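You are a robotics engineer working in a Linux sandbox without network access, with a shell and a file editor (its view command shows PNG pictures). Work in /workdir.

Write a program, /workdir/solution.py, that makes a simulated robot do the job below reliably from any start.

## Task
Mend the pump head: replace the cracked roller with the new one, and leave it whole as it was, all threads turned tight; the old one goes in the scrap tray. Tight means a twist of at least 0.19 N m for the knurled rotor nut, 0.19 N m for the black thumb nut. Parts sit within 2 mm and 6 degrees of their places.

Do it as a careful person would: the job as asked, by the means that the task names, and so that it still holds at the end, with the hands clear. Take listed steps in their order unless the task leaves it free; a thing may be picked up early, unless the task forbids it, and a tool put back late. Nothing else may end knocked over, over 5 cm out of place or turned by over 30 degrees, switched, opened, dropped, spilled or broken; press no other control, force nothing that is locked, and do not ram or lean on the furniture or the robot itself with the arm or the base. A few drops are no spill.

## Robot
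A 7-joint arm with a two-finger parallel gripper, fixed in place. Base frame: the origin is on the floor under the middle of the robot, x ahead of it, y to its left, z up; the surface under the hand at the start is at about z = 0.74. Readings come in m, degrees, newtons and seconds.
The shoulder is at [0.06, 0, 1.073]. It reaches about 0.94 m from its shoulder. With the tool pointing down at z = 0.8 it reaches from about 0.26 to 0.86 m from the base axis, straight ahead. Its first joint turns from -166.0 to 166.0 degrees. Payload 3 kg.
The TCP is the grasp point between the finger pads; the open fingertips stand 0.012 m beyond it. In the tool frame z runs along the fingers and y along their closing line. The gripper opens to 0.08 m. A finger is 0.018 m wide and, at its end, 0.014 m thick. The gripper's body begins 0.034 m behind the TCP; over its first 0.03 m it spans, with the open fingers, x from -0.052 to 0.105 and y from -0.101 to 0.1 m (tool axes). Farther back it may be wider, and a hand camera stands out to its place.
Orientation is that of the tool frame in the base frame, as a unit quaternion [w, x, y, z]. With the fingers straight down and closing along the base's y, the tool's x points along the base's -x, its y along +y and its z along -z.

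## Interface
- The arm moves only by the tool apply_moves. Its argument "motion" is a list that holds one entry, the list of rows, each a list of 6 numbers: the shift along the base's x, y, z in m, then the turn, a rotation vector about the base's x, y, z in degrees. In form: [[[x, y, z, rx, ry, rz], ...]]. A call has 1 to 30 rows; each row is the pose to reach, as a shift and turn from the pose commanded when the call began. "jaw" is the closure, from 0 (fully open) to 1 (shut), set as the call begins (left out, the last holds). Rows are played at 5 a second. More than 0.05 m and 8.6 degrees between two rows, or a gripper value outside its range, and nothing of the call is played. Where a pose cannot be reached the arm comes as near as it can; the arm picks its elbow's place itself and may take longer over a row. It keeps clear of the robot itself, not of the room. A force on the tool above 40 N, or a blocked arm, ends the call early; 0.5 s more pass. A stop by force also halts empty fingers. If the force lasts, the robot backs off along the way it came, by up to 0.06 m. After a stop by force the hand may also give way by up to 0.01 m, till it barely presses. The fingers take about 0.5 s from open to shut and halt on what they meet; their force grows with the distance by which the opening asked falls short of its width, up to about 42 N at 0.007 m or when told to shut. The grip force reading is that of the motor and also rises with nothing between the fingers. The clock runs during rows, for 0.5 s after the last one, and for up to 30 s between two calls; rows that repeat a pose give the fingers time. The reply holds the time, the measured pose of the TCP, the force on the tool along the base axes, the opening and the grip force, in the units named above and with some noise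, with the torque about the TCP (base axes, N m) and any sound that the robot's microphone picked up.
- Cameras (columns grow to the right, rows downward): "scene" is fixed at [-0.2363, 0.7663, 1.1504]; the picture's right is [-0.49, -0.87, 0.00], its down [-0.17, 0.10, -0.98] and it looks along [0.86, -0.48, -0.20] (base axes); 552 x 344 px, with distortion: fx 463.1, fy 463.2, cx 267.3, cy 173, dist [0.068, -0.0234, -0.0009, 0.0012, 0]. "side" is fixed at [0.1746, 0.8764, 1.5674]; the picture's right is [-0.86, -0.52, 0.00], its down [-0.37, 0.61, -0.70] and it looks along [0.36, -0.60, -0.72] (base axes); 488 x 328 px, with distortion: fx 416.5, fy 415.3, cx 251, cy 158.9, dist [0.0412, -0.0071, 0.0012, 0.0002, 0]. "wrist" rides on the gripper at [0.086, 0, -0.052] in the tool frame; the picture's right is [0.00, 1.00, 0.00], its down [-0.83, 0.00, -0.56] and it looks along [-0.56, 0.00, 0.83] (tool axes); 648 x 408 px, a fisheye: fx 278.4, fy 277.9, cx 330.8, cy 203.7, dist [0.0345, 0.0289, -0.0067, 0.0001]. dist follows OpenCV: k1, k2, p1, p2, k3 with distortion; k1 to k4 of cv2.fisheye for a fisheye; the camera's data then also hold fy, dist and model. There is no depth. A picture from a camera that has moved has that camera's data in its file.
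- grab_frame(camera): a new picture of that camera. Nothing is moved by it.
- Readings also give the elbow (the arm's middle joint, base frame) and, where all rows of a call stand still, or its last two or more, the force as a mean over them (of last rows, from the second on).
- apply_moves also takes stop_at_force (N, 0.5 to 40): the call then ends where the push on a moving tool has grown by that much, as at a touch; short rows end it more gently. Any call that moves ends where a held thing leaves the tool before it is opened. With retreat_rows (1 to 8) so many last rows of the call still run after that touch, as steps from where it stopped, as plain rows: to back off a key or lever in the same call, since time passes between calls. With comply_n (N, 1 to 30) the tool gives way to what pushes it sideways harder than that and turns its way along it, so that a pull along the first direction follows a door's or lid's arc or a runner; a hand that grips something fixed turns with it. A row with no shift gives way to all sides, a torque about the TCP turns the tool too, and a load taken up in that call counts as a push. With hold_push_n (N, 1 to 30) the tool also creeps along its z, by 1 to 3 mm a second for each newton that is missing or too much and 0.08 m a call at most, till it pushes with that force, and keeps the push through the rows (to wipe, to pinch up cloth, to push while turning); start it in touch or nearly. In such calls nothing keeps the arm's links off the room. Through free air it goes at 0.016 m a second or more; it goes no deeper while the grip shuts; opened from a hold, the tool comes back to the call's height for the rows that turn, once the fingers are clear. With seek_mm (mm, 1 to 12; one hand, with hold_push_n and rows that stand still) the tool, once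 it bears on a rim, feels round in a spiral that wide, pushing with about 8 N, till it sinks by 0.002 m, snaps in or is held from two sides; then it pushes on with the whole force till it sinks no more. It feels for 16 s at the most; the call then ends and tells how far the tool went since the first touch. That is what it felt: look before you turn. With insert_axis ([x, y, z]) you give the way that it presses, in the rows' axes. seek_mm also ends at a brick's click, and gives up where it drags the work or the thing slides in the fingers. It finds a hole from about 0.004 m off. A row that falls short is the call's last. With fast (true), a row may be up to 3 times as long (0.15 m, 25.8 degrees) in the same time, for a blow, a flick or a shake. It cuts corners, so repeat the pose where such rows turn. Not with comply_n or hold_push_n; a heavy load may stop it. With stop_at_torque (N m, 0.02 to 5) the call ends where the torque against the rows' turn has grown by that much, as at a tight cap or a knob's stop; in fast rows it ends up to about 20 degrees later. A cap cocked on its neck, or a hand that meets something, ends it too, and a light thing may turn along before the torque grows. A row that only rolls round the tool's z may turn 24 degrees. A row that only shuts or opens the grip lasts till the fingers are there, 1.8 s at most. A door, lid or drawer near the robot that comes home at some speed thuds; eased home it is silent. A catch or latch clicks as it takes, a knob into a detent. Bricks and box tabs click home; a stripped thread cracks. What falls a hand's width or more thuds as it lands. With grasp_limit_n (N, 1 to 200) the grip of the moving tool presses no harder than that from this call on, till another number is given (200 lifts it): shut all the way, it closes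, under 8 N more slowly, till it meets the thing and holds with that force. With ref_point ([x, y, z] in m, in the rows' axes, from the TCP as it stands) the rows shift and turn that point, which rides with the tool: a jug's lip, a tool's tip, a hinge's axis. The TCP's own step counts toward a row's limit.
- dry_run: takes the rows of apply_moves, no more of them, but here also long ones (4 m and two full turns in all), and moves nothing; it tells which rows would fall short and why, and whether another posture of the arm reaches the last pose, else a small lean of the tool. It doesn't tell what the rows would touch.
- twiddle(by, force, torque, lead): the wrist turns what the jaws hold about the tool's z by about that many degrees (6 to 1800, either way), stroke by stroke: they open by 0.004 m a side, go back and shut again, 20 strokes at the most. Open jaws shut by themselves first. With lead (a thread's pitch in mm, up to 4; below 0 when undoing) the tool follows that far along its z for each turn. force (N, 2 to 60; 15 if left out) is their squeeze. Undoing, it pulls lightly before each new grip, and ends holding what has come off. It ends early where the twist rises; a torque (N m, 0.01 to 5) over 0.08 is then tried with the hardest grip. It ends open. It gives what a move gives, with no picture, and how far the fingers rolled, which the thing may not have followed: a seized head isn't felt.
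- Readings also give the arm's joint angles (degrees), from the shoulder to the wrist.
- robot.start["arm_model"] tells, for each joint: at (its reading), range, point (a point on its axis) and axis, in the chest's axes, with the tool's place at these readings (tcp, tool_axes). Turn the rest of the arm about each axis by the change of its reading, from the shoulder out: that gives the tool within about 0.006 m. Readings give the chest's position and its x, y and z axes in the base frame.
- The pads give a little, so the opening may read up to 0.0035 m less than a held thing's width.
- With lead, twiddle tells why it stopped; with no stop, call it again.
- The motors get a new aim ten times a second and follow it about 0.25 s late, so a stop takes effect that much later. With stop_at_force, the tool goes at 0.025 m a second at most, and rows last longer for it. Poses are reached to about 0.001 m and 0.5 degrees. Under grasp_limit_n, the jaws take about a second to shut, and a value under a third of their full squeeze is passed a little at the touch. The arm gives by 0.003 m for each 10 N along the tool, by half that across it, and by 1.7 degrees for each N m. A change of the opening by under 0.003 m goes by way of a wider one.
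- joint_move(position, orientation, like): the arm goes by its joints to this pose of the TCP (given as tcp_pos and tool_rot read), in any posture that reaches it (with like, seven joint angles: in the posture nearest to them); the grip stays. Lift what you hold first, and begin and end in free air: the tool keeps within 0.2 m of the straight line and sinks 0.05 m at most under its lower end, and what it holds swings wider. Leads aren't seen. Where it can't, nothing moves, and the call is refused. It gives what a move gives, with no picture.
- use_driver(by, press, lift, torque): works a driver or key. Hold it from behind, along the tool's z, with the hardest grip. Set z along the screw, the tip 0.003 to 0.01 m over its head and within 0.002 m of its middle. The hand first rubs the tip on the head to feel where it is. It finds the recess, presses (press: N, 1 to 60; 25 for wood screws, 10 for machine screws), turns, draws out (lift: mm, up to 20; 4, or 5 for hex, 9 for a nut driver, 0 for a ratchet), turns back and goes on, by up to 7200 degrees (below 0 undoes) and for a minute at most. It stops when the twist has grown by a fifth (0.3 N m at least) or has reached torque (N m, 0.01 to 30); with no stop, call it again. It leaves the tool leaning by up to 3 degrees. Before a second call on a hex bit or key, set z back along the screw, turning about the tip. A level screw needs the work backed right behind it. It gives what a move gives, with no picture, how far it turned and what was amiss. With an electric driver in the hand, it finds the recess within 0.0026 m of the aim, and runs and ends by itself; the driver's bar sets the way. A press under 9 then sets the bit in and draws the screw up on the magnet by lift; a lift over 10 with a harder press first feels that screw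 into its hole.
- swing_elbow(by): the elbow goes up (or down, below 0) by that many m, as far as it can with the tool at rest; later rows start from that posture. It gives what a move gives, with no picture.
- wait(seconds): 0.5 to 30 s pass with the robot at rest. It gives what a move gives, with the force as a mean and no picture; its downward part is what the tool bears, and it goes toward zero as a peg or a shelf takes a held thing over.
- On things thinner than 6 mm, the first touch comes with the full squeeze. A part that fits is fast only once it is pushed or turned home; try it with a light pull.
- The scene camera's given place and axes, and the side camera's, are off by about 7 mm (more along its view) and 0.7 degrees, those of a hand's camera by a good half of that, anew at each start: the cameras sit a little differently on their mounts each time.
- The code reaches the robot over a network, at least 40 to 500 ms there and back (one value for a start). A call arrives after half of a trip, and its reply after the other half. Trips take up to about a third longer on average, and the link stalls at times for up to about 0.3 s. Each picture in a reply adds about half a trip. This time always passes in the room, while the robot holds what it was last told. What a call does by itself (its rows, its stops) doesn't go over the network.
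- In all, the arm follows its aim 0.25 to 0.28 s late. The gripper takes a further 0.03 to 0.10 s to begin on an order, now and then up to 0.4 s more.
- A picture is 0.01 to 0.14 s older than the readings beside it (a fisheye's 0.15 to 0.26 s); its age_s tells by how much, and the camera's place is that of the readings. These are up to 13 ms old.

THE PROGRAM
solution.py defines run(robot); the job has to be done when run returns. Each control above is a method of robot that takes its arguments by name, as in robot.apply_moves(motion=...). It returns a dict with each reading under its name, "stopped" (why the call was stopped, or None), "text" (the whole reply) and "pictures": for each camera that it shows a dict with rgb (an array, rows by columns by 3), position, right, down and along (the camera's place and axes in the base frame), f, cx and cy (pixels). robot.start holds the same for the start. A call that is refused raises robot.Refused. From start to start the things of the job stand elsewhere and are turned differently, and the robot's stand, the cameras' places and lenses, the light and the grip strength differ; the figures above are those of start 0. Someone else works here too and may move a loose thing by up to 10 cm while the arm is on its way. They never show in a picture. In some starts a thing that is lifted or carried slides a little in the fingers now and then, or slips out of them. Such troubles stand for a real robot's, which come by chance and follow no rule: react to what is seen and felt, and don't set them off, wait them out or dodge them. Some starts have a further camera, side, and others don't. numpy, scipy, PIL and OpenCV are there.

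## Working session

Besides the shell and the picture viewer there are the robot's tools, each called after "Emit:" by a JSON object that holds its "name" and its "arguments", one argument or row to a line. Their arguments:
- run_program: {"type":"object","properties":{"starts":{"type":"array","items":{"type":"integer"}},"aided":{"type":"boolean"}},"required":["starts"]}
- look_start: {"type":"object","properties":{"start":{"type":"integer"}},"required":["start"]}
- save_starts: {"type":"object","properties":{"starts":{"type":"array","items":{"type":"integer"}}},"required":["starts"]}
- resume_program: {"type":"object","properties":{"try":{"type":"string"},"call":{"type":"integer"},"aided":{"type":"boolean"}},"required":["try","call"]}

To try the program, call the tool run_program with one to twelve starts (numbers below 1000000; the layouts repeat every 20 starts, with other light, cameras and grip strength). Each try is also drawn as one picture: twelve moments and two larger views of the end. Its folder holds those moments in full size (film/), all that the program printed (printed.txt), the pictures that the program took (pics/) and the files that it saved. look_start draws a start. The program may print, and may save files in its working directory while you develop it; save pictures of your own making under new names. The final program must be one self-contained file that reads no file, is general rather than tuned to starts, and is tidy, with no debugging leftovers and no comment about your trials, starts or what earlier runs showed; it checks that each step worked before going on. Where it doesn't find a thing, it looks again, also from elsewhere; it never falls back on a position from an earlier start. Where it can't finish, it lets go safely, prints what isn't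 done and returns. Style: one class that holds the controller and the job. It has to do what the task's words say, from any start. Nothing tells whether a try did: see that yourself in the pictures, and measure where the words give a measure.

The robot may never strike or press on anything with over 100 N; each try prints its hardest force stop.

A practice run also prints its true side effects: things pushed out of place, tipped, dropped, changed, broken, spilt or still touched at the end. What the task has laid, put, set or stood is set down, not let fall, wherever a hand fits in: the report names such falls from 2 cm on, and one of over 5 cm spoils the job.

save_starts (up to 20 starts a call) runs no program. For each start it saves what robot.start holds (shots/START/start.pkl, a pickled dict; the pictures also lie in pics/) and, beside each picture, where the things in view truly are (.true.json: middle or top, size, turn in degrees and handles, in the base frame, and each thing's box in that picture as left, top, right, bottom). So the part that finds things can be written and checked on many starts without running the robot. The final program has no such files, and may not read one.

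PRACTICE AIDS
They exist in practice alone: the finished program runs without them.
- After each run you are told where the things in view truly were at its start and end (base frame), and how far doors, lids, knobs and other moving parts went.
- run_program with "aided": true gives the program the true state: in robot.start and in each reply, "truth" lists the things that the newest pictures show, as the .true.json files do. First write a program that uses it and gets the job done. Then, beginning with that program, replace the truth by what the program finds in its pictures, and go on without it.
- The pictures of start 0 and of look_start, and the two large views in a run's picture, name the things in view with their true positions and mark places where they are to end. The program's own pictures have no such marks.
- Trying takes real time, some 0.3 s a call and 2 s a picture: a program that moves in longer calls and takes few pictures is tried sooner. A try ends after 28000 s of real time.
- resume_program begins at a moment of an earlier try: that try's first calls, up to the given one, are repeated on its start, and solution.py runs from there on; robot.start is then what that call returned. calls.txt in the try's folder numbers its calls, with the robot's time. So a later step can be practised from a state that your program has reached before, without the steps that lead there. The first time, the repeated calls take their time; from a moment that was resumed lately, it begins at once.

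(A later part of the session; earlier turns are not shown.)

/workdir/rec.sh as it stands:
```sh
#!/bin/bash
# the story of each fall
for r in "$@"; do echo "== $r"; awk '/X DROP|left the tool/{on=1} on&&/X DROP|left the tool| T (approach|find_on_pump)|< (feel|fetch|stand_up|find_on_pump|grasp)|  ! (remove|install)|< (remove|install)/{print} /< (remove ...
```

```bash
cd /workdir && ./rec.sh runs/030_start{145,151,150,152,153} | cut -c1-120
```

```text
== runs/030_start145
108 . apply 8 [ -36.2 -245. 62.3] j7=-2 F=[ 0.1 -0.5 0.5] Mz=-0.05 w=0.0 r 1: the held thing left the tool; the commande
118 < feel thumb nut = None
127 < find_on_pump thumb nut = None
135 T approach thumb nut thumb nut [ -38.6 -218.9 0. ] err [ 0.4 -0.4 -0.7] tilt 0
143 < remove thumb nut = None
357 X DROP rotor nut [-22.9 -92.5 150.5]
370 < feel rotor nut = None
379 < find_on_pump rotor nut = None
390 T approach rotor nut rotor nut [-22.8 -90.6 0. ] err [ 0.5 0.9 -0.7] tilt 0
400 . apply 3 [ -44.1 -175.9 187.7] j7=-31 F=[-0.5 0.1 -0.9] Mz=0.01 w=0.3 r 1: the held thing left the tool; the comman
409 < feel rotor nut = None
418 < find_on_pump rotor nut = None
426 T approach rotor nut rotor nut [ -43.2 -175.3 0. ] err [ 0.8 -0. -0.7] tilt 0
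435 < remove rotor nut = None
462 X DROP rotor plate [ 27.5 -119.6 151.1]
474 < feel rotor plate = None
483 < find_on_pump rotor plate = None
494 T approach rotor plate rotor plate [ 26.1 -117.5 0. ] err [ 0.7 -4.8 -0.7] tilt 0
512 T approach rotor plate rotor plate [ 102. -174.5 0. ] err [ 0.3 -4.9 -0.7] tilt 0
521 < remove rotor plate = None
578 X DROP new roller [ -1.2 -3.5 173.4]
589 < feel new roller = None
598 < find_on_pump new roller = None
751 < fetch new roller = False
767 < fetch new roller = False
785 < fetch new roller = False
803 < fetch new roller = False
820 < fetch new roller = False
956 ! install RuntimeError('the new roller is lost or lies where the fingers cannot get at it')
== runs/030_start151
107 X DROP thumb nut [ -43.7 -185.5 119.6]
118 < feel thumb nut = None
127 < find_on_pump thumb nut = None
135 T approach thumb nut thumb nut [ -43.8 -184.8 0. ] err [ 0.5 0.1 -0.5] tilt 0
143 < remove thumb nut = None
229 X DROP spacer [ 52.7 -168.8 129.4]
240 < feel spacer = None
249 < find_on_pump spacer = None
257 T approach spacer spacer [ 53. -167.9 0. ] err [ 0.5 0.2 -0.5] tilt 0
266 < remove spacer = None
290 X DROP spacer [ 135.5 -152.4 131.6]
303 < feel spacer = None
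312 < find_on_pump spacer = None
320 T approach spacer spacer [ 135.9 -151.3 0. ] err [ 0.4 -0.2 -0.5] tilt 0
328 < remove spacer = None
449 X DROP rotor plate [ 20.7 -75.4 150. ]
462 < feel rotor plate = None
471 < find_on_pump rotor plate = None
488 T approach rotor plate rotor plate [ 20.8 -188.1 0. ] err [ 4.3 -2.9 -0.5] tilt 0
497 < remove rotor plate = None
521 X DROP cracked roller [229.8 85.6 74.6]
533 < feel cracked roller = None
542 < find_on_pump cracked roller = None
617 ! remove RuntimeError('the cracked roller is lost or lies where the fingers cannot get at it')
== runs/030_start150
206 X DROP spacer [ -0. -94.8 165.3]
217 < feel spacer = None
226 < find_on_pump spacer = None
237 T approach spacer spacer [ 0.4 -92.6 0. ] err [ 0.7 0.7 -0.7] tilt 0
257 T approach spacer spacer [ 104.9 -244.6 0. ] err [ 0.8 0.4 -0.7] tilt 0
266 < remove spacer = None
381 X DROP rotor nut [-25.1 -97.3 150.7]
394 < feel rotor nut = None
403 < find_on_pump rotor nut = None
411 T approach rotor nut rotor nut [-24.7 -96.9 0. ] err [ 0.9 0.4 -0.7] tilt 0
412 < grasp rotor nut = False
420 T approach rotor nut lying [-25.7 -98.5 0. ] err [-1. 0. -0.7] tilt 0
428 < fetch rotor nut = False
428 < stand_up rotor nut = None
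439 T approach rotor nut rotor nut [-24.7 -97.7 0. ] err [ 0.3 -0.1 -0.7] tilt 0
440 < grasp rotor nut = False
452 T approach rotor nut rotor nut [-25.1 -95.8 0. ] err [ 1.4 1.5 -0.7] tilt 0
472 T approach rotor nut rotor nut [ 259.9 -202.5 0. ] err [ 0.1 0.4 -0.7] tilt 0
480 < remove rotor nut = None
533 X DROP cracked roller [ 58.5 -8.8 212.7]
545 < feel cracked roller = None
554 < find_on_pump cracked roller = None
605 < fetch cracked roller = True
633 ! remove RuntimeError('the cracked roller is lost or lies where the fingers cannot get at it')
== runs/030_start152
324 X DROP rotor nut [-21.1 -80.6 150.8]
336 < feel rotor nut = None
345 < find_on_pump rotor nut = None
365 T approach rotor nut inverted [ 1.4 -141.9 0. ] err [ 0.2 0.1 -0.5] tilt 180
380 < fetch rotor nut = True
380 < stand_up rotor nut = None
389 T approach rotor nut inverted [ 260.2 -201.5 0. ] err [ 0.9 -0. -0.5] tilt 180
406 < stand_up rotor nut = None
418 T approach rotor nut rotor nut [ 260.7 -202.5 0. ] err [ 0.5 -0. -0.5] tilt 0
427 < remove rotor nut = None
513 X DROP new roller [-10.1 -62.2 150.9]
524 < feel new roller = None
533 T find_on_pump new roller [ 3. -61.5 80. ] err [11. -8. -5.5] tilt 0
540 < fetch new roller = False
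550 T find_on_pump new roller [ 3. -61.5 80. ] err [11. -8. -5.5] tilt 0
557 < fetch new roller = False
567 T find_on_pump new roller [ 4.5 -61.5 83. ] err [12. -9. -2.5] tilt 0
576 < fetch new roller = False
586 T find_on_pump new roller [-14.5 -72.8 85.9] err [ 0.6 -0.3 0.4] tilt 0
599 < fetch new roller = True
608 T approach new roller new roller [ 260.3 -249.2 0. ] err [ 0.7 -0.3 -0.5] tilt 0
633 < feel new roller = 0.64
633 < install new roller = None
656 X DROP rotor plate [ 6.2 -18. 180.1]
668 < feel rotor plate = None
677 T find_on_pump rotor plate [ 1.5 -54. 77. ] err [ 7.3 -0.7 -4.5] tilt 179
684 < fetch rotor plate = False
694 T find_on_pump rotor plate [ 1.5 -54. 77. ] err [ 7.3 -0.7 -4.5] tilt 179
701 < fetch rotor plate = False
711 T find_on_pump rotor plate [ 1.5 -54. 77. ] err [ 7.3 -0.7 -3.5] tilt 180
718 < fetch rotor plate = False
728 T find_on_pump rotor plate [ 1.5 -54. 77. ] err [ 7.3 -0.7 -3.5] tilt 180
735 < fetch rotor plate = False
745 T find_on_pump rotor plate [ 1.5 -54. 77. ] err [ 7.3 -1.7 -4.5] tilt 178
752 < fetch rotor plate = False
794 < fetch rotor plate = False
829 ! install RuntimeError('the rotor plate is lost or lies where the fingers cannot get at it')
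== runs/030_start153
109 X DROP thumb nut [ -52.4 -126. 150.2]
122 < feel thumb nut = None
131 < find_on_pump thumb nut = None
142 T approach thumb nut thumb nut [ -52.5 -125.9 0. ] err [ 0.7 0.1 -0.6] tilt 0
159 T approach thumb nut thumb nut [ -36.2 -244.3 0. ] err [ 0.1 0.4 -0.6] tilt 0
167 < remove thumb nut = None
380 X DROP rotor nut [ -5.2 -23.7 162.7]
391 < feel rotor nut = None
400 < find_on_pump rotor nut = None
474 ! remove RuntimeError('the rotor nut is lost or lies where the fingers cannot get at it')
```

```bash
cd /workdir && ./rec.sh runs/030_start{154,155,156} | cut -c1-120 | awk '!/feel cover = 1|grasp cover/'; grep -h "passed its limit" -B6 runs/030_start150/log.txt | sed -E 's/ +/ /g' | cut -c1-200
```

```text
== runs/030_start154
378 X DROP cracked roller [140. -19.1 151.2]
389 < feel cracked roller = None
398 < find_on_pump cracked roller = None
548 < fetch cracked roller = True
560 T approach cracked roller lying [ 257.8 -202.1 0. ] err [ 0.6 -0.4 2.4] tilt 90
571 < stand_up cracked roller = None
583 T approach cracked roller cracked roller [ 257.2 -203.4 0. ] err [ 1.3 0.1 -0.6] tilt 180
593 < remove cracked roller = None
620 X DROP new roller [ 23.7 -12.9 187. ]
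632 < feel new roller = None
641 T find_on_pump new roller [12. 16.5 95. ] err [3.3 8.9 5.4] tilt 90
648 < fetch new roller = False
658 T find_on_pump new roller [12. 16.5 95. ] err [3.3 8.9 5.4] tilt 90
664 < fetch new roller = False
674 T find_on_pump new roller [12. 16.5 95. ] err [3.3 8.9 5.4] tilt 90
681 < fetch new roller = False
691 T find_on_pump new roller [12. 16.5 95. ] err [3.3 8.9 5.4] tilt 90
700 < fetch new roller = False
710 T find_on_pump new roller [12. 18. 92.] err [ 4.3 11. 2.4] tilt 90
716 < fetch new roller = False
831 ! install RuntimeError('the new roller is lost or lies where the fingers cannot get at it')
== runs/030_start155
207 X DROP spacer [-25.7 -61.7 181.6]
220 < feel spacer = None
229 < find_on_pump spacer = None
240 T approach spacer spacer [ 10.4 -158. 0. ] err [ 1.1 -0.3 -0.9] tilt 180
248 < remove spacer = None
400 X DROP rotor plate [ 21.2 -91.4 150.6]
414 < feel rotor plate = None
423 < find_on_pump rotor plate = None
440 T approach rotor plate inverted [ 11.2 -251.1 0. ] err [-171.8 -190. -104.9] tilt 0
465 T approach rotor plate inverted [ 260.3 -200.6 0. ] err [ 40.7 -329.5 -104.9] tilt 0
489 T approach rotor plate rotor plate [ 169.3 -173.5 0. ] err [ -4.9 -246.2 -104.9] tilt 0
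498 < remove rotor plate = None
522 X DROP cracked roller [180.8 -26.6 150.4]
536 < feel cracked roller = None
545 < find_on_pump cracked roller = None
641 ! remove RuntimeError('the cracked roller is lost or lies where the fingers cannot get at it')
== runs/030_start156
258 X DROP cover [-20.8 -22.6 203.3]
369 ! remove RuntimeError('the cover could not be taken off')
 432 712.3 > free_spot rotor nut
 433 714.8 . apply 7 [ 130.9 -225.2 215.6] j7=-26 F=[-0.9 -0.4 0.1] Mz=-0.02 w=34.2 
 434 715.9 . wait {'seconds': 0.6} [ 131. -225.4 215.6] j7=-26 F=[ 0. 0.3 -0.1] Mz=0.01 w=34.2 [ 10 -2 10 140 0 42 -26]
 435 715.9 . picture 67
 435 715.9 < free_spot rotor nut = [621. 84.1 739.3 314.9] cpu 0.1
 436 718.5 . apply 9 {'jaw': 0.55} [-24.3 -97.1 214.9] j7=67 F=[-1.1 0.2 0.8] Mz=-0.01 w=35.6 
 437 724.0 . apply 30 {'stop_at_force': 4} [-23.9 -98.8 109.1] j7=75 F=[-0.1 0. -0.2] Mz=0.0 w=35.6 r 26: the force on the tool passed its limit at 40 N (the readings are from after the stop); the com
```

```bash
cd /workdir && ls && wc -l pump.py solution.py dev.py && cat mkdev.sh && ls runs | tail -30
```

```text
__pycache__
base0.py
cal0.py
dev.py
dr.py
drop1.py
ed.py
ins.py
lg.sh
lib.py
mkdev.sh
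mkt.sh
mos.py
mv.sh
off.py
old
pics
pump.py
rec.sh
runs
shots
solution.py
start0
t.py
tmp
tq.py
v1.py
vis.py
  1264 pump.py
  1265 solution.py
   113 dev.py
  2642 total
#!/bin/bash
# solution.py = the program + the logging wrapper; $1: extra arguments of dev.run
cd /workdir
python3 - "$1" <<'PY'
import sys
s=open('pump.py').read()
i=s.index('def run(robot):')
open('solution.py','w').write(s[:i]+'def run(robot):\n    import sys; sys.path.insert(0,"/workdir"); import dev\n    dev.run(PumpHeadRepair,robot,%s)\n'%sys.argv[1])
PY
028_start134
028_start135
028_start136
028_start137
028_start138
028_start139
028_start140
028_start141
029_start142
029_start143
029_start144
029_start145
029_start146
029_start147
029_start148
029_start149
029_start151
029_start158
029_start159
029_start160
030_start144
030_start145
030_start150
030_start151
030_start152
030_start153
030_start154
030_start155
030_start156
030_start159
```

```bash
cd /workdir && sed -n 1,430p pump.py
```

```text
"""Replace the cracked roller of the pump head.

Lengths are in mm and angles in degrees. A pose is (x, y, z, yaw) of the middle
of a thing's foot. The pump's frame has its origin under the rotor, u along the
line of the two posts and v toward the back.
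"""
from itertools import chain
from types import SimpleNamespace

import cv2
import numpy as np
from scipy import ndimage
from scipy.optimize import least_squares
from scipy.spatial.transform import Rotation


class PumpHeadRepair:
    # Colour channels, as weights on red, green and blue.
    LIGHT = np.array([1, 1, 1]) / 3
    DARK = -LIGHT
    RED = np.array([1, -0.5, -0.5])
    TEAL = -RED
    BLUE = np.array([-1.0, 0, 1])
    YELLOW = np.array([0.5, 0.5, -1])

    UP = np.array([0, 0, 1.0])
    TABLE = 740            # nominal height, refined from the pictures
    CARRY = 215            # TCP height over the table that clears the pump
    HIGH = 330             # TCP height for wide views
    STRETCH = 770          # the longest comfortable distance from the shoulder to the wrist
    SPAN = (-480, 420)     # how far the hand works to the left and to the right of the pump
    FINGERTIP = 12.3       # beyond the TCP
    ROLL_RANGE = (-200, 100)
    YAWS = np.arange(0, 360, 15)
    LEANS = (50, -35)      # the farthest that the hand can lean, either way, with its fingertips on the table
    THREAD = 6.5           # turns, of 1 mm each, from a nut's seat to the end of its thread
    TIGHT = 0.29           # N m, with a margin over the 0.19 asked
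    POST, STUD_TOP, SHAFT_TOP, PIN_TOP, PIN_CIRCLE = 69, 172.5, 132.7, 111.5, 26
    OPEN_TABLE = (260, -200)
    WIDE_VIEWS = ((0, -240), (200, -220), (180, -20), (0, -20), (-200, -20), (-240, -220))

    def __init__(self, robot):
        self.robot = robot
        self.held = None
        self.read(robot.start)
        self.aim, self.aim_rot, self.tilt = self.tcp, self.rot, np.zeros(3)
        self.shoulder = 1000 * np.add(robot.start["chest position"], robot.start["arm_model"]["point"][0])
        self.mount = np.zeros(6)
        self.pump = None
        self.tray = None
        self.leaflet = None
        self.first_views = []
        self.before = []
        self.describe_pump()
        self.describe_parts()

    # ---------------------------------------------------------------- shapes

    @staticmethod
    def place(pose, points):
        """Points of a thing's frame in the base frame."""
        c, s = np.cos(np.radians(pose[3])), np.sin(np.radians(pose[3]))
        return np.asarray(points, float) @ np.array([[c, s, 0], [-s, c, 0], [0, 0, 1]]) + pose[:3]

    @classmethod
    def local(cls, pose, points):
        """Points of the base frame in a thing's frame."""
        return cls.place([0, 0, 0, -pose[3]], np.asarray(points, float) - pose[:3])

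    @staticmethod
    def nearest(angle, to, period=360):
        return to + (angle - to + period / 2) % period - period / 2

    @staticmethod
    def ring(u, v, radius, low, high, count=40, arc=(0, 360)):
        """Outline of an upright cylinder: rows of point, outward normal, bottom and top."""
        angles = np.radians(np.linspace(*arc, count, endpoint=False))
        return np.array([[u + radius * c, v + radius * s, c, s, low, high]
                         for c, s in zip(np.cos(angles), np.sin(angles))])

    @staticmethod
    def box(u, v, half_u, half_v, low, high, corner, count=6):
        """Outline of the straight sides of an upright box, without its corners."""
        rows = []
        for sign in (-1, 1):
            for t in np.linspace(-1, 1, count):
                rows.append([u + sign * half_u, v + t * (half_v - corner), sign, 0, low, high])
                rows.append([u + t * (half_u - corner), v + sign * half_v, 0, sign, low, high])
        return np.array(rows)

    @classmethod
    def disc(cls, *bands):
        """Marks (point and expected shade) on circles given as radius, count, height, shade."""
        return np.array([(u, v, height, shade) for radius, count, height, shade in bands
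                         for u, v in cls.ring(0, 0, radius, 0, 0, count)[:, :2]])

    def describe_pump(self):
        """The look and the solid shape of the pump, the scrap tray's label and the leaflet."""
        both = (-1, 1)
        clamps = np.vstack([self.box(37 * s, -57, 8, 7, 74, 90, 1.5) for s in both])
        race = self.ring(0, 0, 55, 76, 90, 48, (-20, 205))
        heads = [self.ring(self.POST * s, 0, 12.8, 166, 174) for s in both] + [self.ring(0, 0, 11.7, 156.3, 169.5)]
        self.body_outline = [(np.vstack([clamps, race]), self.DARK)]
        self.heads_outline = [(np.vstack(heads), self.DARK)]

        marks = [(37 * s, -57, 84, 0) for s in both] * 2
        marks += [(u, v, 90, 0) for u, v in self.ring(0, 0, 50, 0, 0, 6, (-15, 237))[:, :2]]
        marks += [(78 * s, v, 74, 1) for s in both for v in (-64, -36, 62)]
        marks += [(u, -64, 74, 1) for u in (-62, -15, 0, 15, 62)] + [(50 * s, 64, 74, 1) for s in both]
        marks += [(u, -74, 50, 0) for u in (-60, -20, 20, 60)]
        marks += [(112 * s, v, 0, 0.55) for s in both for v in (-60, 0)] + [(u, -115, 0, 0.55) for u in (-60, 0, 60)]
        self.body_marks = np.array(marks, float)
        self.pump_marks = np.array(marks + [(u, 0, 167, 0) for u in (-self.POST, 0, self.POST)] * 3, float)

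        solids = [self.box(0, 0, 89, 74, 0, 74, 0, 24), clamps, race, self.ring(0, 0, 4, 0, self.SHAFT_TOP, 8)]
        solids += [self.ring(self.POST * s, 0, radius, 0, top, 16)
                   for s in both for radius, top in ((12, 148), (3, self.STUD_TOP))]
        self.pump_solid = np.vstack(solids)[:, [0, 1, 5]]

        label = [(u, 7 * s, 4, 1) for u in (-21, -7, 7, 21) for s in both]
        label += [(u, 17 * s, 4, 0) for u in (-30, -10, 10, 30) for s in both]
        self.label_marks = np.array(label + [(34 * r, 6 * s, 4, 0) for r in both for s in both], float)
        self.tray_solid = self.box(0, 0, 57, 42, 0, 22, 0, 14)[:, [0, 1, 5]]

        sheet = [(u, 0.47 * h, h, 1) for u in range(-200, 201, 40) for h in (6, 22)]
        sheet += [(u, v, 0, 0) for u in range(-200, 201, 40) for v in (-7, -16)]
        sheet += [(u * s, 0.47 * h, h, u < 210) for s in both for h in (22, 50, 80, 110) for u in (202, 220)]
        self.leaflet_marks = np.array(sheet, float)
        self.leaflet_solid = np.array([(u, 0.47 * h, h) for u in range(-210, 211, 14) for h in range(0, 271, 10)])

    def describe_parts(self):
        """Each part: its measures, its seat in the pump's frame and how it shows in a picture.

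        The part stands for its own upright posture. The postures of a fallen part also give the height of
        its middle before each of the quarter turns that stand it up.
        """
        def part(name, seat, spot, fallen=(), base=np.zeros((0, 6)), **shape):
            usual = dict(period=None, lying=False, thread=False, floor=0.15, room=(42, 30), wrist_floor=0)
            new = SimpleNamespace(name=name, seat=np.array([*seat, 0.0]), spot=spot, pose=None, home=None, yaw=None,
                                  **{**usual, **shape})
            new.solid = np.vstack([self.ring(0, 0, new.width / 2, 0, new.top, 12), base])[:, [0, 1, 5]]
            new.radius = np.hypot(*new.solid.T[:2]).max()
            new.postures = [new, *fallen]
            return new

        def bore(radius, height):
            return self.ring(0, 0, radius, height, height, 20), self.DARK

        def turned(rows, yaw):
            pose = [0, 0, 0, yaw]
            return np.c_[self.place(pose, rows[:, :3])[:, :2], self.place(pose, rows[:, 2:5])[:, :2], rows[:, 4:]]

        def lying(radius, length, channel):
            spread, both = np.linspace(-1, 1, 7), (-1, 1)
            marks = [(0.3 * length * a, 0.55 * radius * b, 1.85 * radius, 1) for a in spread[::3] for b in spread[::3]]
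            marks += [(0.4 * length * a, (radius + 5) * s, radius, 0) for a in spread[::3] for s in both]
            marks += [((length / 2 + 6) * s, 0.7 * radius * b, radius, 0) for b in spread[::3] for s in both]
            sides = [(0.4 * length * a, radius * s, 0, s, 0.73 * radius, 1.27 * radius) for a in spread for s in both]
            ends = [(length / 2 * s, radius * np.sin(a), s, 0, radius * (1 - np.cos(a)), radius * (1 + np.cos(a)))
                    for a in 0.7 * spread for s in both]
            return SimpleNamespace(marks=np.array(marks), outline=[(np.array(sides + ends), channel)],
                                   period=180, lying=True, middles=(radius,))

        def nut(marks, hole, flank, channel):
            upright, inverted = ([(self.ring(0, 0, 12.8, top - flank, top), channel), bore(hole, 13)]
                                 for top in (13, 8))
            fallen = [SimpleNamespace(marks=marks, outline=inverted, period=None, lying=False, middles=(4, 12.8)),
                      lying(12.8, 9, channel)]
            return dict(width=25.6, top=13, thread=True, marks=marks, outline=upright, fallen=fallen)

        def roller(channel):
            return dict(width=22, top=26, grip=28, entry=self.PIN_TOP, fallen=[lying(10.9, 26, channel)],
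                        outline=[(self.ring(0, 0, 10.9, 0, 26), channel), bore(3.2, 26)])

        def star(low):
            arm, high = self.box(25, 0, 9, 7, low, low + 5, 3), low + 5
            arms = np.vstack([turned(arm[arm[:, 2] >= 0], yaw) for yaw in (0, 120, 240)])
            marks = self.disc((9, 6, 17, 1), (19, 3, high, 1), (31, 3, high, 1), (31, 3, high, 1), (42, 12, high, 0))
            return dict(top=17, grip=20, period=120, lying=False, marks=marks,
                        outline=[(arms, self.RED), (self.ring(0, 0, 4.4, 17, 17, 24), self.TEAL)])

        self.thumb_nuts = [part(
            "thumb nut", (self.POST * s, 0, 161), (35 * s, -245), grip=16, entry=self.STUD_TOP, channel=self.DARK,
            floor=0.1, **nut(self.disc((1, 2, 13, 2.5), (6, 8, 13, 1), (10, 12, 13, 1), (19, 16, 9, 0)),
                             hole=3.2, flank=8, channel=self.DARK)
        ) for s in (-1, 1)]
        self.spacers = [part(
            "spacer", (self.POST * s, 0, 153), (140 + 35 * s, -245), width=16, top=8, grip=15, entry=self.STUD_TOP,
            channel=self.BLUE, marks=self.disc((5.8, 12, 8, 1), (14, 16, 4, 0)),
            outline=[(self.ring(0, 0, 8, 0, 8), self.BLUE), bore(3.2, 8)], fallen=[lying(8, 8, self.BLUE)]
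        ) for s in (-1, 1)]
        self.new_roller = part(
            "new roller", (0, 0, 78), (110, -175), channel=self.LIGHT + self.YELLOW, floor=0.05, **roller(None),
            marks=self.disc((0, 1, 26, -0.5), (1.5, 4, 26, -0.5), (6, 8, 26, 1), (8.5, 10, 26, 1), (14, 14, 26, 0)))
        self.old_roller = part(
            "cracked roller", (0, 0, 78), (110, -175), channel=self.YELLOW, **roller(self.YELLOW),
            marks=self.disc((7.5, 12, 26, 1), (21, 16, 13, 0)))
        self.rotor_nut = part(
            "rotor nut", (0, 0, 121.5), (-45, -175), grip=18, entry=self.SHAFT_TOP, wrist_floor=142.5,
            channel=self.LIGHT + 2 * self.YELLOW, floor=0.05,
            **nut(self.disc((0, 1, 13, -0.5), (2.2, 6, 13, -0.5), (7, 10, 13, 1), (10, 12, 13, 1), (16, 14, 13, 0)),
                  hole=4.2, flank=0, channel=None))

        self.plate = part(
            "rotor plate", (0, 0, 104.5), (40, -175), width=26, entry=self.SHAFT_TOP, room=(50, 48),
            channel=self.RED, base=self.ring(0, 0, 34, 0, 5, 12), fallen=[SimpleNamespace(width=14, **star(12))],
            **star(0))

        inside, outside = self.box(0, 0, 76, 48, 0, 3, 14, 5), self.box(0, 0, 91, 63, 0, 3, 28, 5)
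        self.cover = part(
            "cover", (0, 0, 148), (-185, -215), width=23.4, top=22, grip=19.5, entry=self.STUD_TOP, period=180,
            room=(100, 70), channel=self.TEAL, floor=0.02, base=self.box(0, 0, 83, 55, 0, 5, 5, 14),
            marks=np.array([(u, v, 3, shade) for rows, shade in ((inside, 1), (outside, 0)) for u, v in rows[:, :2]]),
            outline=[(self.box(0, 0, 83, 55, 0, 5, 22, 12), 2 * self.TEAL + self.DARK / 2),
                     (self.ring(0, 0, 11.7, 8.3, 21.5, 60), self.DARK)])
        self.parts = [*self.thumb_nuts, *self.spacers, self.cover, self.rotor_nut, self.plate,
                      self.old_roller, self.new_roller]

    # ---------------------------------------------------------------- seeing

    def prepare(self, name, picture):
        rgb = np.asarray(picture["rgb"], np.float32)
        axes = np.array([picture["right"], picture["down"], picture["along"]], float).T
        return dict(picture, rgb=rgb, log=np.log(rgb + 12), on_hand=name == "wrist", gap=self.gap, pump=self.pump,
                    axes=Rotation.from_matrix(axes).as_matrix(), eye=1000 * np.array(picture["position"], float))

    def look(self):
        """A picture of the hand camera, once the arm has come to rest."""
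        self.pause()
        return self.prepare("wrist", self.robot.grab_frame(camera="wrist")["pictures"]["wrist"])

    def camera(self, view):
        if not view["on_hand"]:
            return view["eye"], view["axes"]
        return (view["eye"] + view["axes"] @ self.mount[:3],
                view["axes"] @ Rotation.from_rotvec(self.mount[3:], degrees=True).as_matrix())

    def project(self, view, points):
        """Pixels of points, and whether each is in the picture and clear of the hand."""
        eye, axes = self.camera(view)
        x, y, z = np.moveaxis((points - eye) @ axes, -1, 0)
        k = view.get("dist", [0] * 5)
        if view.get("model") == "fisheye":
            radius = np.hypot(x, y) + 1e-9
            angle = np.arctan2(radius, z)
            scale = angle * np.polyval([*k[::-1], 1], angle ** 2) / radius
            a, b, seen = x * scale, y * scale, angle < 1.05
        else:
            x, y = x / np.maximum(z, 1), y / np.maximum(z, 1)
            square = x * x + y * y
            scale = np.polyval([k[4], k[1], k[0], 1], square)
            a = x * scale + 2 * k[2] * x * y + k[3] * (square + 2 * x * x)
            b = y * scale + 2 * k[3] * x * y + k[2] * (square + 2 * y * y)
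            seen = (z > 1) & (square < 1)
        column, row = view["f"] * a + view["cx"], view.get("fy", view["f"]) * b + view["cy"]
        height, width = view["rgb"].shape[:2]
        seen &= (column > 2) & (column < width - 3) & (row > 2) & (row < height - 3)
        if view["on_hand"]:
            past_pad = abs(a) - view["gap"] / 200
            seen &= (b < 0.55) & ((b < 0.26) | (past_pad < -0.04) | (past_pad > b - 0.08))
        return np.stack([column, row], -1), seen

    def sample(self, view, image, points):
        pixels, seen = self.project(view, points)
        values = cv2.remap(image, pixels.astype(np.float32), None, cv2.INTER_LINEAR)
        values[~seen] = np.nan
        return values

    def grid(self, pose, half, step):
        u, v = np.meshgrid(*[step * np.arange(-half, half + 1)] * 2)
        return self.place(pose, np.stack([u, v, 0 * u], -1))

    def match(self, view, marks, channel, floor, centre, reach, step, yaws=(0,)):
        """Correlate marks with the picture for each foot place round centre: scores and their poses."""
        half, pad = int(reach / step), int(np.hypot(marks[:, 0], marks[:, 1]).max() / step) + 1
        grid = self.grid([*centre[:3], 0], half + pad, step)
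        image = cv2.GaussianBlur((view["log"] @ channel).astype(np.float32), (0, 0), 0.7)
        layers = {h: self.sample(view, image, grid + h * self.UP) for h in set(marks[:, 2])}
        wanted = ((marks[:, 3] - marks[:, 3].mean()) / marks[:, 3].std() / len(marks)).astype(np.float32)
        size = 2 * half + 1
        best, best_yaw = np.zeros((size, size)), np.zeros((size, size))
        for yaw in yaws:
            shifts = pad + np.round(self.place([0, 0, 0, yaw], marks[:, :3]) / step).astype(int)
            stack = np.stack([layers[h][j:j + size, i:i + size] for (i, j, _), h in zip(shifts, marks[:, 2])])
            seen = np.isfinite(stack)
            stack[~seen] = 0
            count = seen.sum(0, dtype=np.float32) + 1e-6
            stack = (stack - stack.sum(0) / count) * seen
            score = np.tensordot(wanted, stack, 1) / np.sqrt((stack ** 2).sum(0) / count + floor ** 2)
            better = score > best
            best[better], best_yaw[better] = score[better], yaw
        return best, np.dstack([grid[pad:-pad, pad:-pad], best_yaw])

    @staticmethod
    def peaks(scores, poses, least, apart=30, most=12):
        """The best poses that score at least so much, best first."""
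        scores, found = scores.copy(), []
        while scores.max() >= least and len(found) < most:
            pose = poses[np.unravel_index(scores.argmax(), scores.shape)]
            scores[np.linalg.norm(poses[..., :2] - pose[:2], axis=-1) < apart] = 0
            found.append(pose.copy())
        return found

    def edges(self, view, outline, channel, pose, reach):
        """The picture's edges within reach pixels of an outline, and how much of the outline is in view."""
        normals = self.place([0, 0, 0, pose[3]], outline[:, 2:5] * [1, 1, 0])
        points = self.place(pose, outline[:, [0, 1, 5]])
        facing = ((self.camera(view)[0] - points) * normals).sum(1) > 0
        heights = np.where(facing, outline[:, 4], outline[:, 5])
        points[:, 2] = pose[2] + heights
        pixels, seen = self.project(view, points)
        tangent = self.project(view, points + 0.1 * np.cross(self.UP, normals))[0] - pixels
        across = tangent[:, ::-1] * [1, -1] / np.linalg.norm(tangent, axis=1)[:, None]
        across *= np.sign(((self.project(view, points + 0.1 * normals)[0] - pixels) * across).sum(1))[:, None]
        steps = np.arange(-reach - 3, reach + 3.1, 0.25)
        probes = (pixels[:, None] + steps[:, None] * across[:, None]).astype(np.float32)
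        profile = cv2.remap(view["rgb"], probes, None, cv2.INTER_CUBIC, borderMode=cv2.BORDER_REPLICATE)
        drop = -4 * ndimage.gaussian_filter1d(profile, 2.8, axis=1, order=1)[:, 12:-12]
        drop = np.linalg.norm(drop, axis=2) / 1.7 if channel is None else drop @ channel
        peak = drop.argmax(1)
        found = seen & (drop.max(1) > 1.5) & (peak > 0) & (peak < drop.shape[1] - 1)
        return np.c_[outline[:, :4], heights, pixels + steps[12 + peak, None] * across, across][found], seen.sum()

    def fit(self, views, model, pose, free, reaches=(6, 4, 2, 2), calibrate=False):
        """Fit outlines to edges by the free entries of pose, and by the camera's mount when calibrating.

        Gives the pose and the share of the outlines that lies on edges.
        """
        state = np.r_[pose, 0.0, self.mount]
        free = [*free, 4, *(range(5, 11) if calibrate else ())]

        def misfit(values):
            state[free] = values
            self.mount = state[5:].copy()
            gaps = []
            for view, e, _ in seen:
                points = self.place(state, np.c_[e[:, :2] + state[4] * e[:, 2:4], e[:, 4]])
                gaps.append(((self.project(view, points)[0] - e[:, 5:7]) * e[:, 7:]).sum(1))
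            return np.concatenate([*gaps, 0.05 * (values - start), 3 * state[4:5]])

        for reach in reaches:
            seen = [(view, *self.edges(view, *piece, state[:4], reach)) for view in views for piece in model]
            start = state[free]
            gaps = misfit(least_squares(misfit, start, loss="cauchy", f_scale=reach / 5).x)[:-len(free) - 1]
        return state[:4], (abs(gaps) < 0.8).sum() / max(sum(count for *_, count in seen), 20)

    def bare_table(self, view, pose):
        """Which cells of a 2 mm grid round pose belong to the largest plain stretch of table."""
        grid = self.grid(pose, 170, 2)
        flat = self.sample(view, cv2.GaussianBlur(view["log"], (0, 0), 0.8), grid)
        flat = np.dstack([0.55 * flat @ self.LIGHT, flat @ self.RED, flat @ self.BLUE])
        slope = np.hypot(*(ndimage.gaussian_filter(flat, (0.8, 0.8, 0), order=order, truncate=2.5)
                           for order in ((1, 0, 0), (0, 1, 0))))
        patches, _ = ndimage.label(ndimage.binary_opening(slope.max(2) < 0.02, iterations=2))
        return patches == np.bincount(patches.ravel(), minlength=2)[1:].argmax() + 1, grid

    # ---------------------------------------------------------------- moving

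    def read(self, reply):
        """Take in the readings. Raises InterruptedError if the held part has left the fingers."""
        self.reply = reply
        self.tcp = 1000 * np.array(reply["tcp_pos"], float)
        self.rot = Rotation.from_quat(np.roll(reply["tool_rot"], -1))
        self.gap = 1000 * reply["grip_width"]
        self.roll = reply["joint angles"][6]
        if self.held and self.gap < 4:
            part, self.held = self.held, None
            part.pose = np.r_[self.tcp[:2], self.pump[2:]]
            self.aim, self.aim_rot = self.tcp, self.rot
            raise InterruptedError(f"the {part.name} slipped out of the fingers")

    def pause(self):
        self.read(self.robot.wait(seconds=0.6))

    def play(self, rows, opening=None, **options):
        """Play rows and keep track of the commanded pose. Gives the reason of a stop, or None."""
        rows = np.array(rows, float)
        if opening is not None:
            options["jaw"] = 1 - opening / 80
        self.read(self.robot.apply_moves(motion=[(rows * [1e-3, 1e-3, 1e-3, 1, 1, 1]).tolist()], **options))
        lag = (Rotation.from_rotvec(rows[-1, 3:], degrees=True) * self.aim_rot * self.rot.inv()).as_rotvec(degrees=True)
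        short = self.aim + rows[-1, :3] - self.tcp
        if self.reply["stopped"]:
            lag, short = lag * (abs(lag) < 0.5), short * (abs(short) < 1)
        self.aim = self.tcp + np.clip(short, -1, 1)
        self.aim_rot = Rotation.from_rotvec(np.clip(lag, -0.4, 0.4), degrees=True) * self.rot
        return self.reply["stopped"]

    @staticmethod
    def attitude(yaw, lean=0, side=0):
        """The tool pointing down with its camera toward yaw, leant about its y and x axes."""
        return Rotation.from_euler("ZXY", [yaw, 180, lean], degrees=True) * Rotation.from_euler("x", side, degrees=True)

    def split(self, rot):
        """An attitude as the yaw of the upright tool and a tilt about a level axis."""
        axis = rot.apply(self.UP)
        tilt = np.cross(axis, self.UP)
        tilt *= np.degrees(np.arccos(np.clip(-axis[2], -1, 1))) / max(np.linalg.norm(tilt), 1e-9)
        x, y, _ = (Rotation.from_rotvec(-tilt, degrees=True) * rot).apply([1, 0, 0])
        return np.degrees(np.arctan2(y, x)), tilt

    def homeward(self, point):
        """The yaw from point toward the shoulder; the wrist's roll is zero at that yaw."""
        x, y = self.shoulder[:2] - point[:2]
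        return np.degrees(np.arctan2(y, x))

    def go(self, path, rot=None, step=35, **options):
        """Move straight to a point, or along several, turning the way that keeps the wrist within its range."""
        path = np.vstack([self.aim, path])
        lengths = np.r_[0, np.cumsum(np.linalg.norm(np.diff(path, axis=0), axis=1) + 1e-9)]
        yaw, tilt = self.split(self.aim_rot)
        yaw, turn = self.nearest(yaw, self.homeward(path[0]) - self.roll), 0
        if rot is not None:
            home = self.nearest(self.homeward(path[-1]), self.homeward(path[0]))
            goal_yaw, self.tilt = self.split(rot)
            turn = self.nearest(goal_yaw, home - np.mean(self.ROLL_RANGE)) - yaw

        def attitude_at(share):
            return (Rotation.from_rotvec(tilt + share * (self.tilt - tilt), degrees=True)
                    * self.attitude(yaw + share * turn))

        swing = max(10 * np.degrees((attitude_at(share + 0.1) * attitude_at(share).inv()).magnitude())
                    for share in np.arange(10) / 10)
        count = int(max(lengths[-1] / step, swing / 8)) + 1
        shares = np.r_[np.arange(1, count + 1) / count, 1]
        size = 20 if swing > 160 else 29
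        for first in range(0, count, size):
            rows = []
            for share in shares[first:first + size + 1]:
                point = [np.interp(share * lengths[-1], lengths, axis) for axis in path.T]
```

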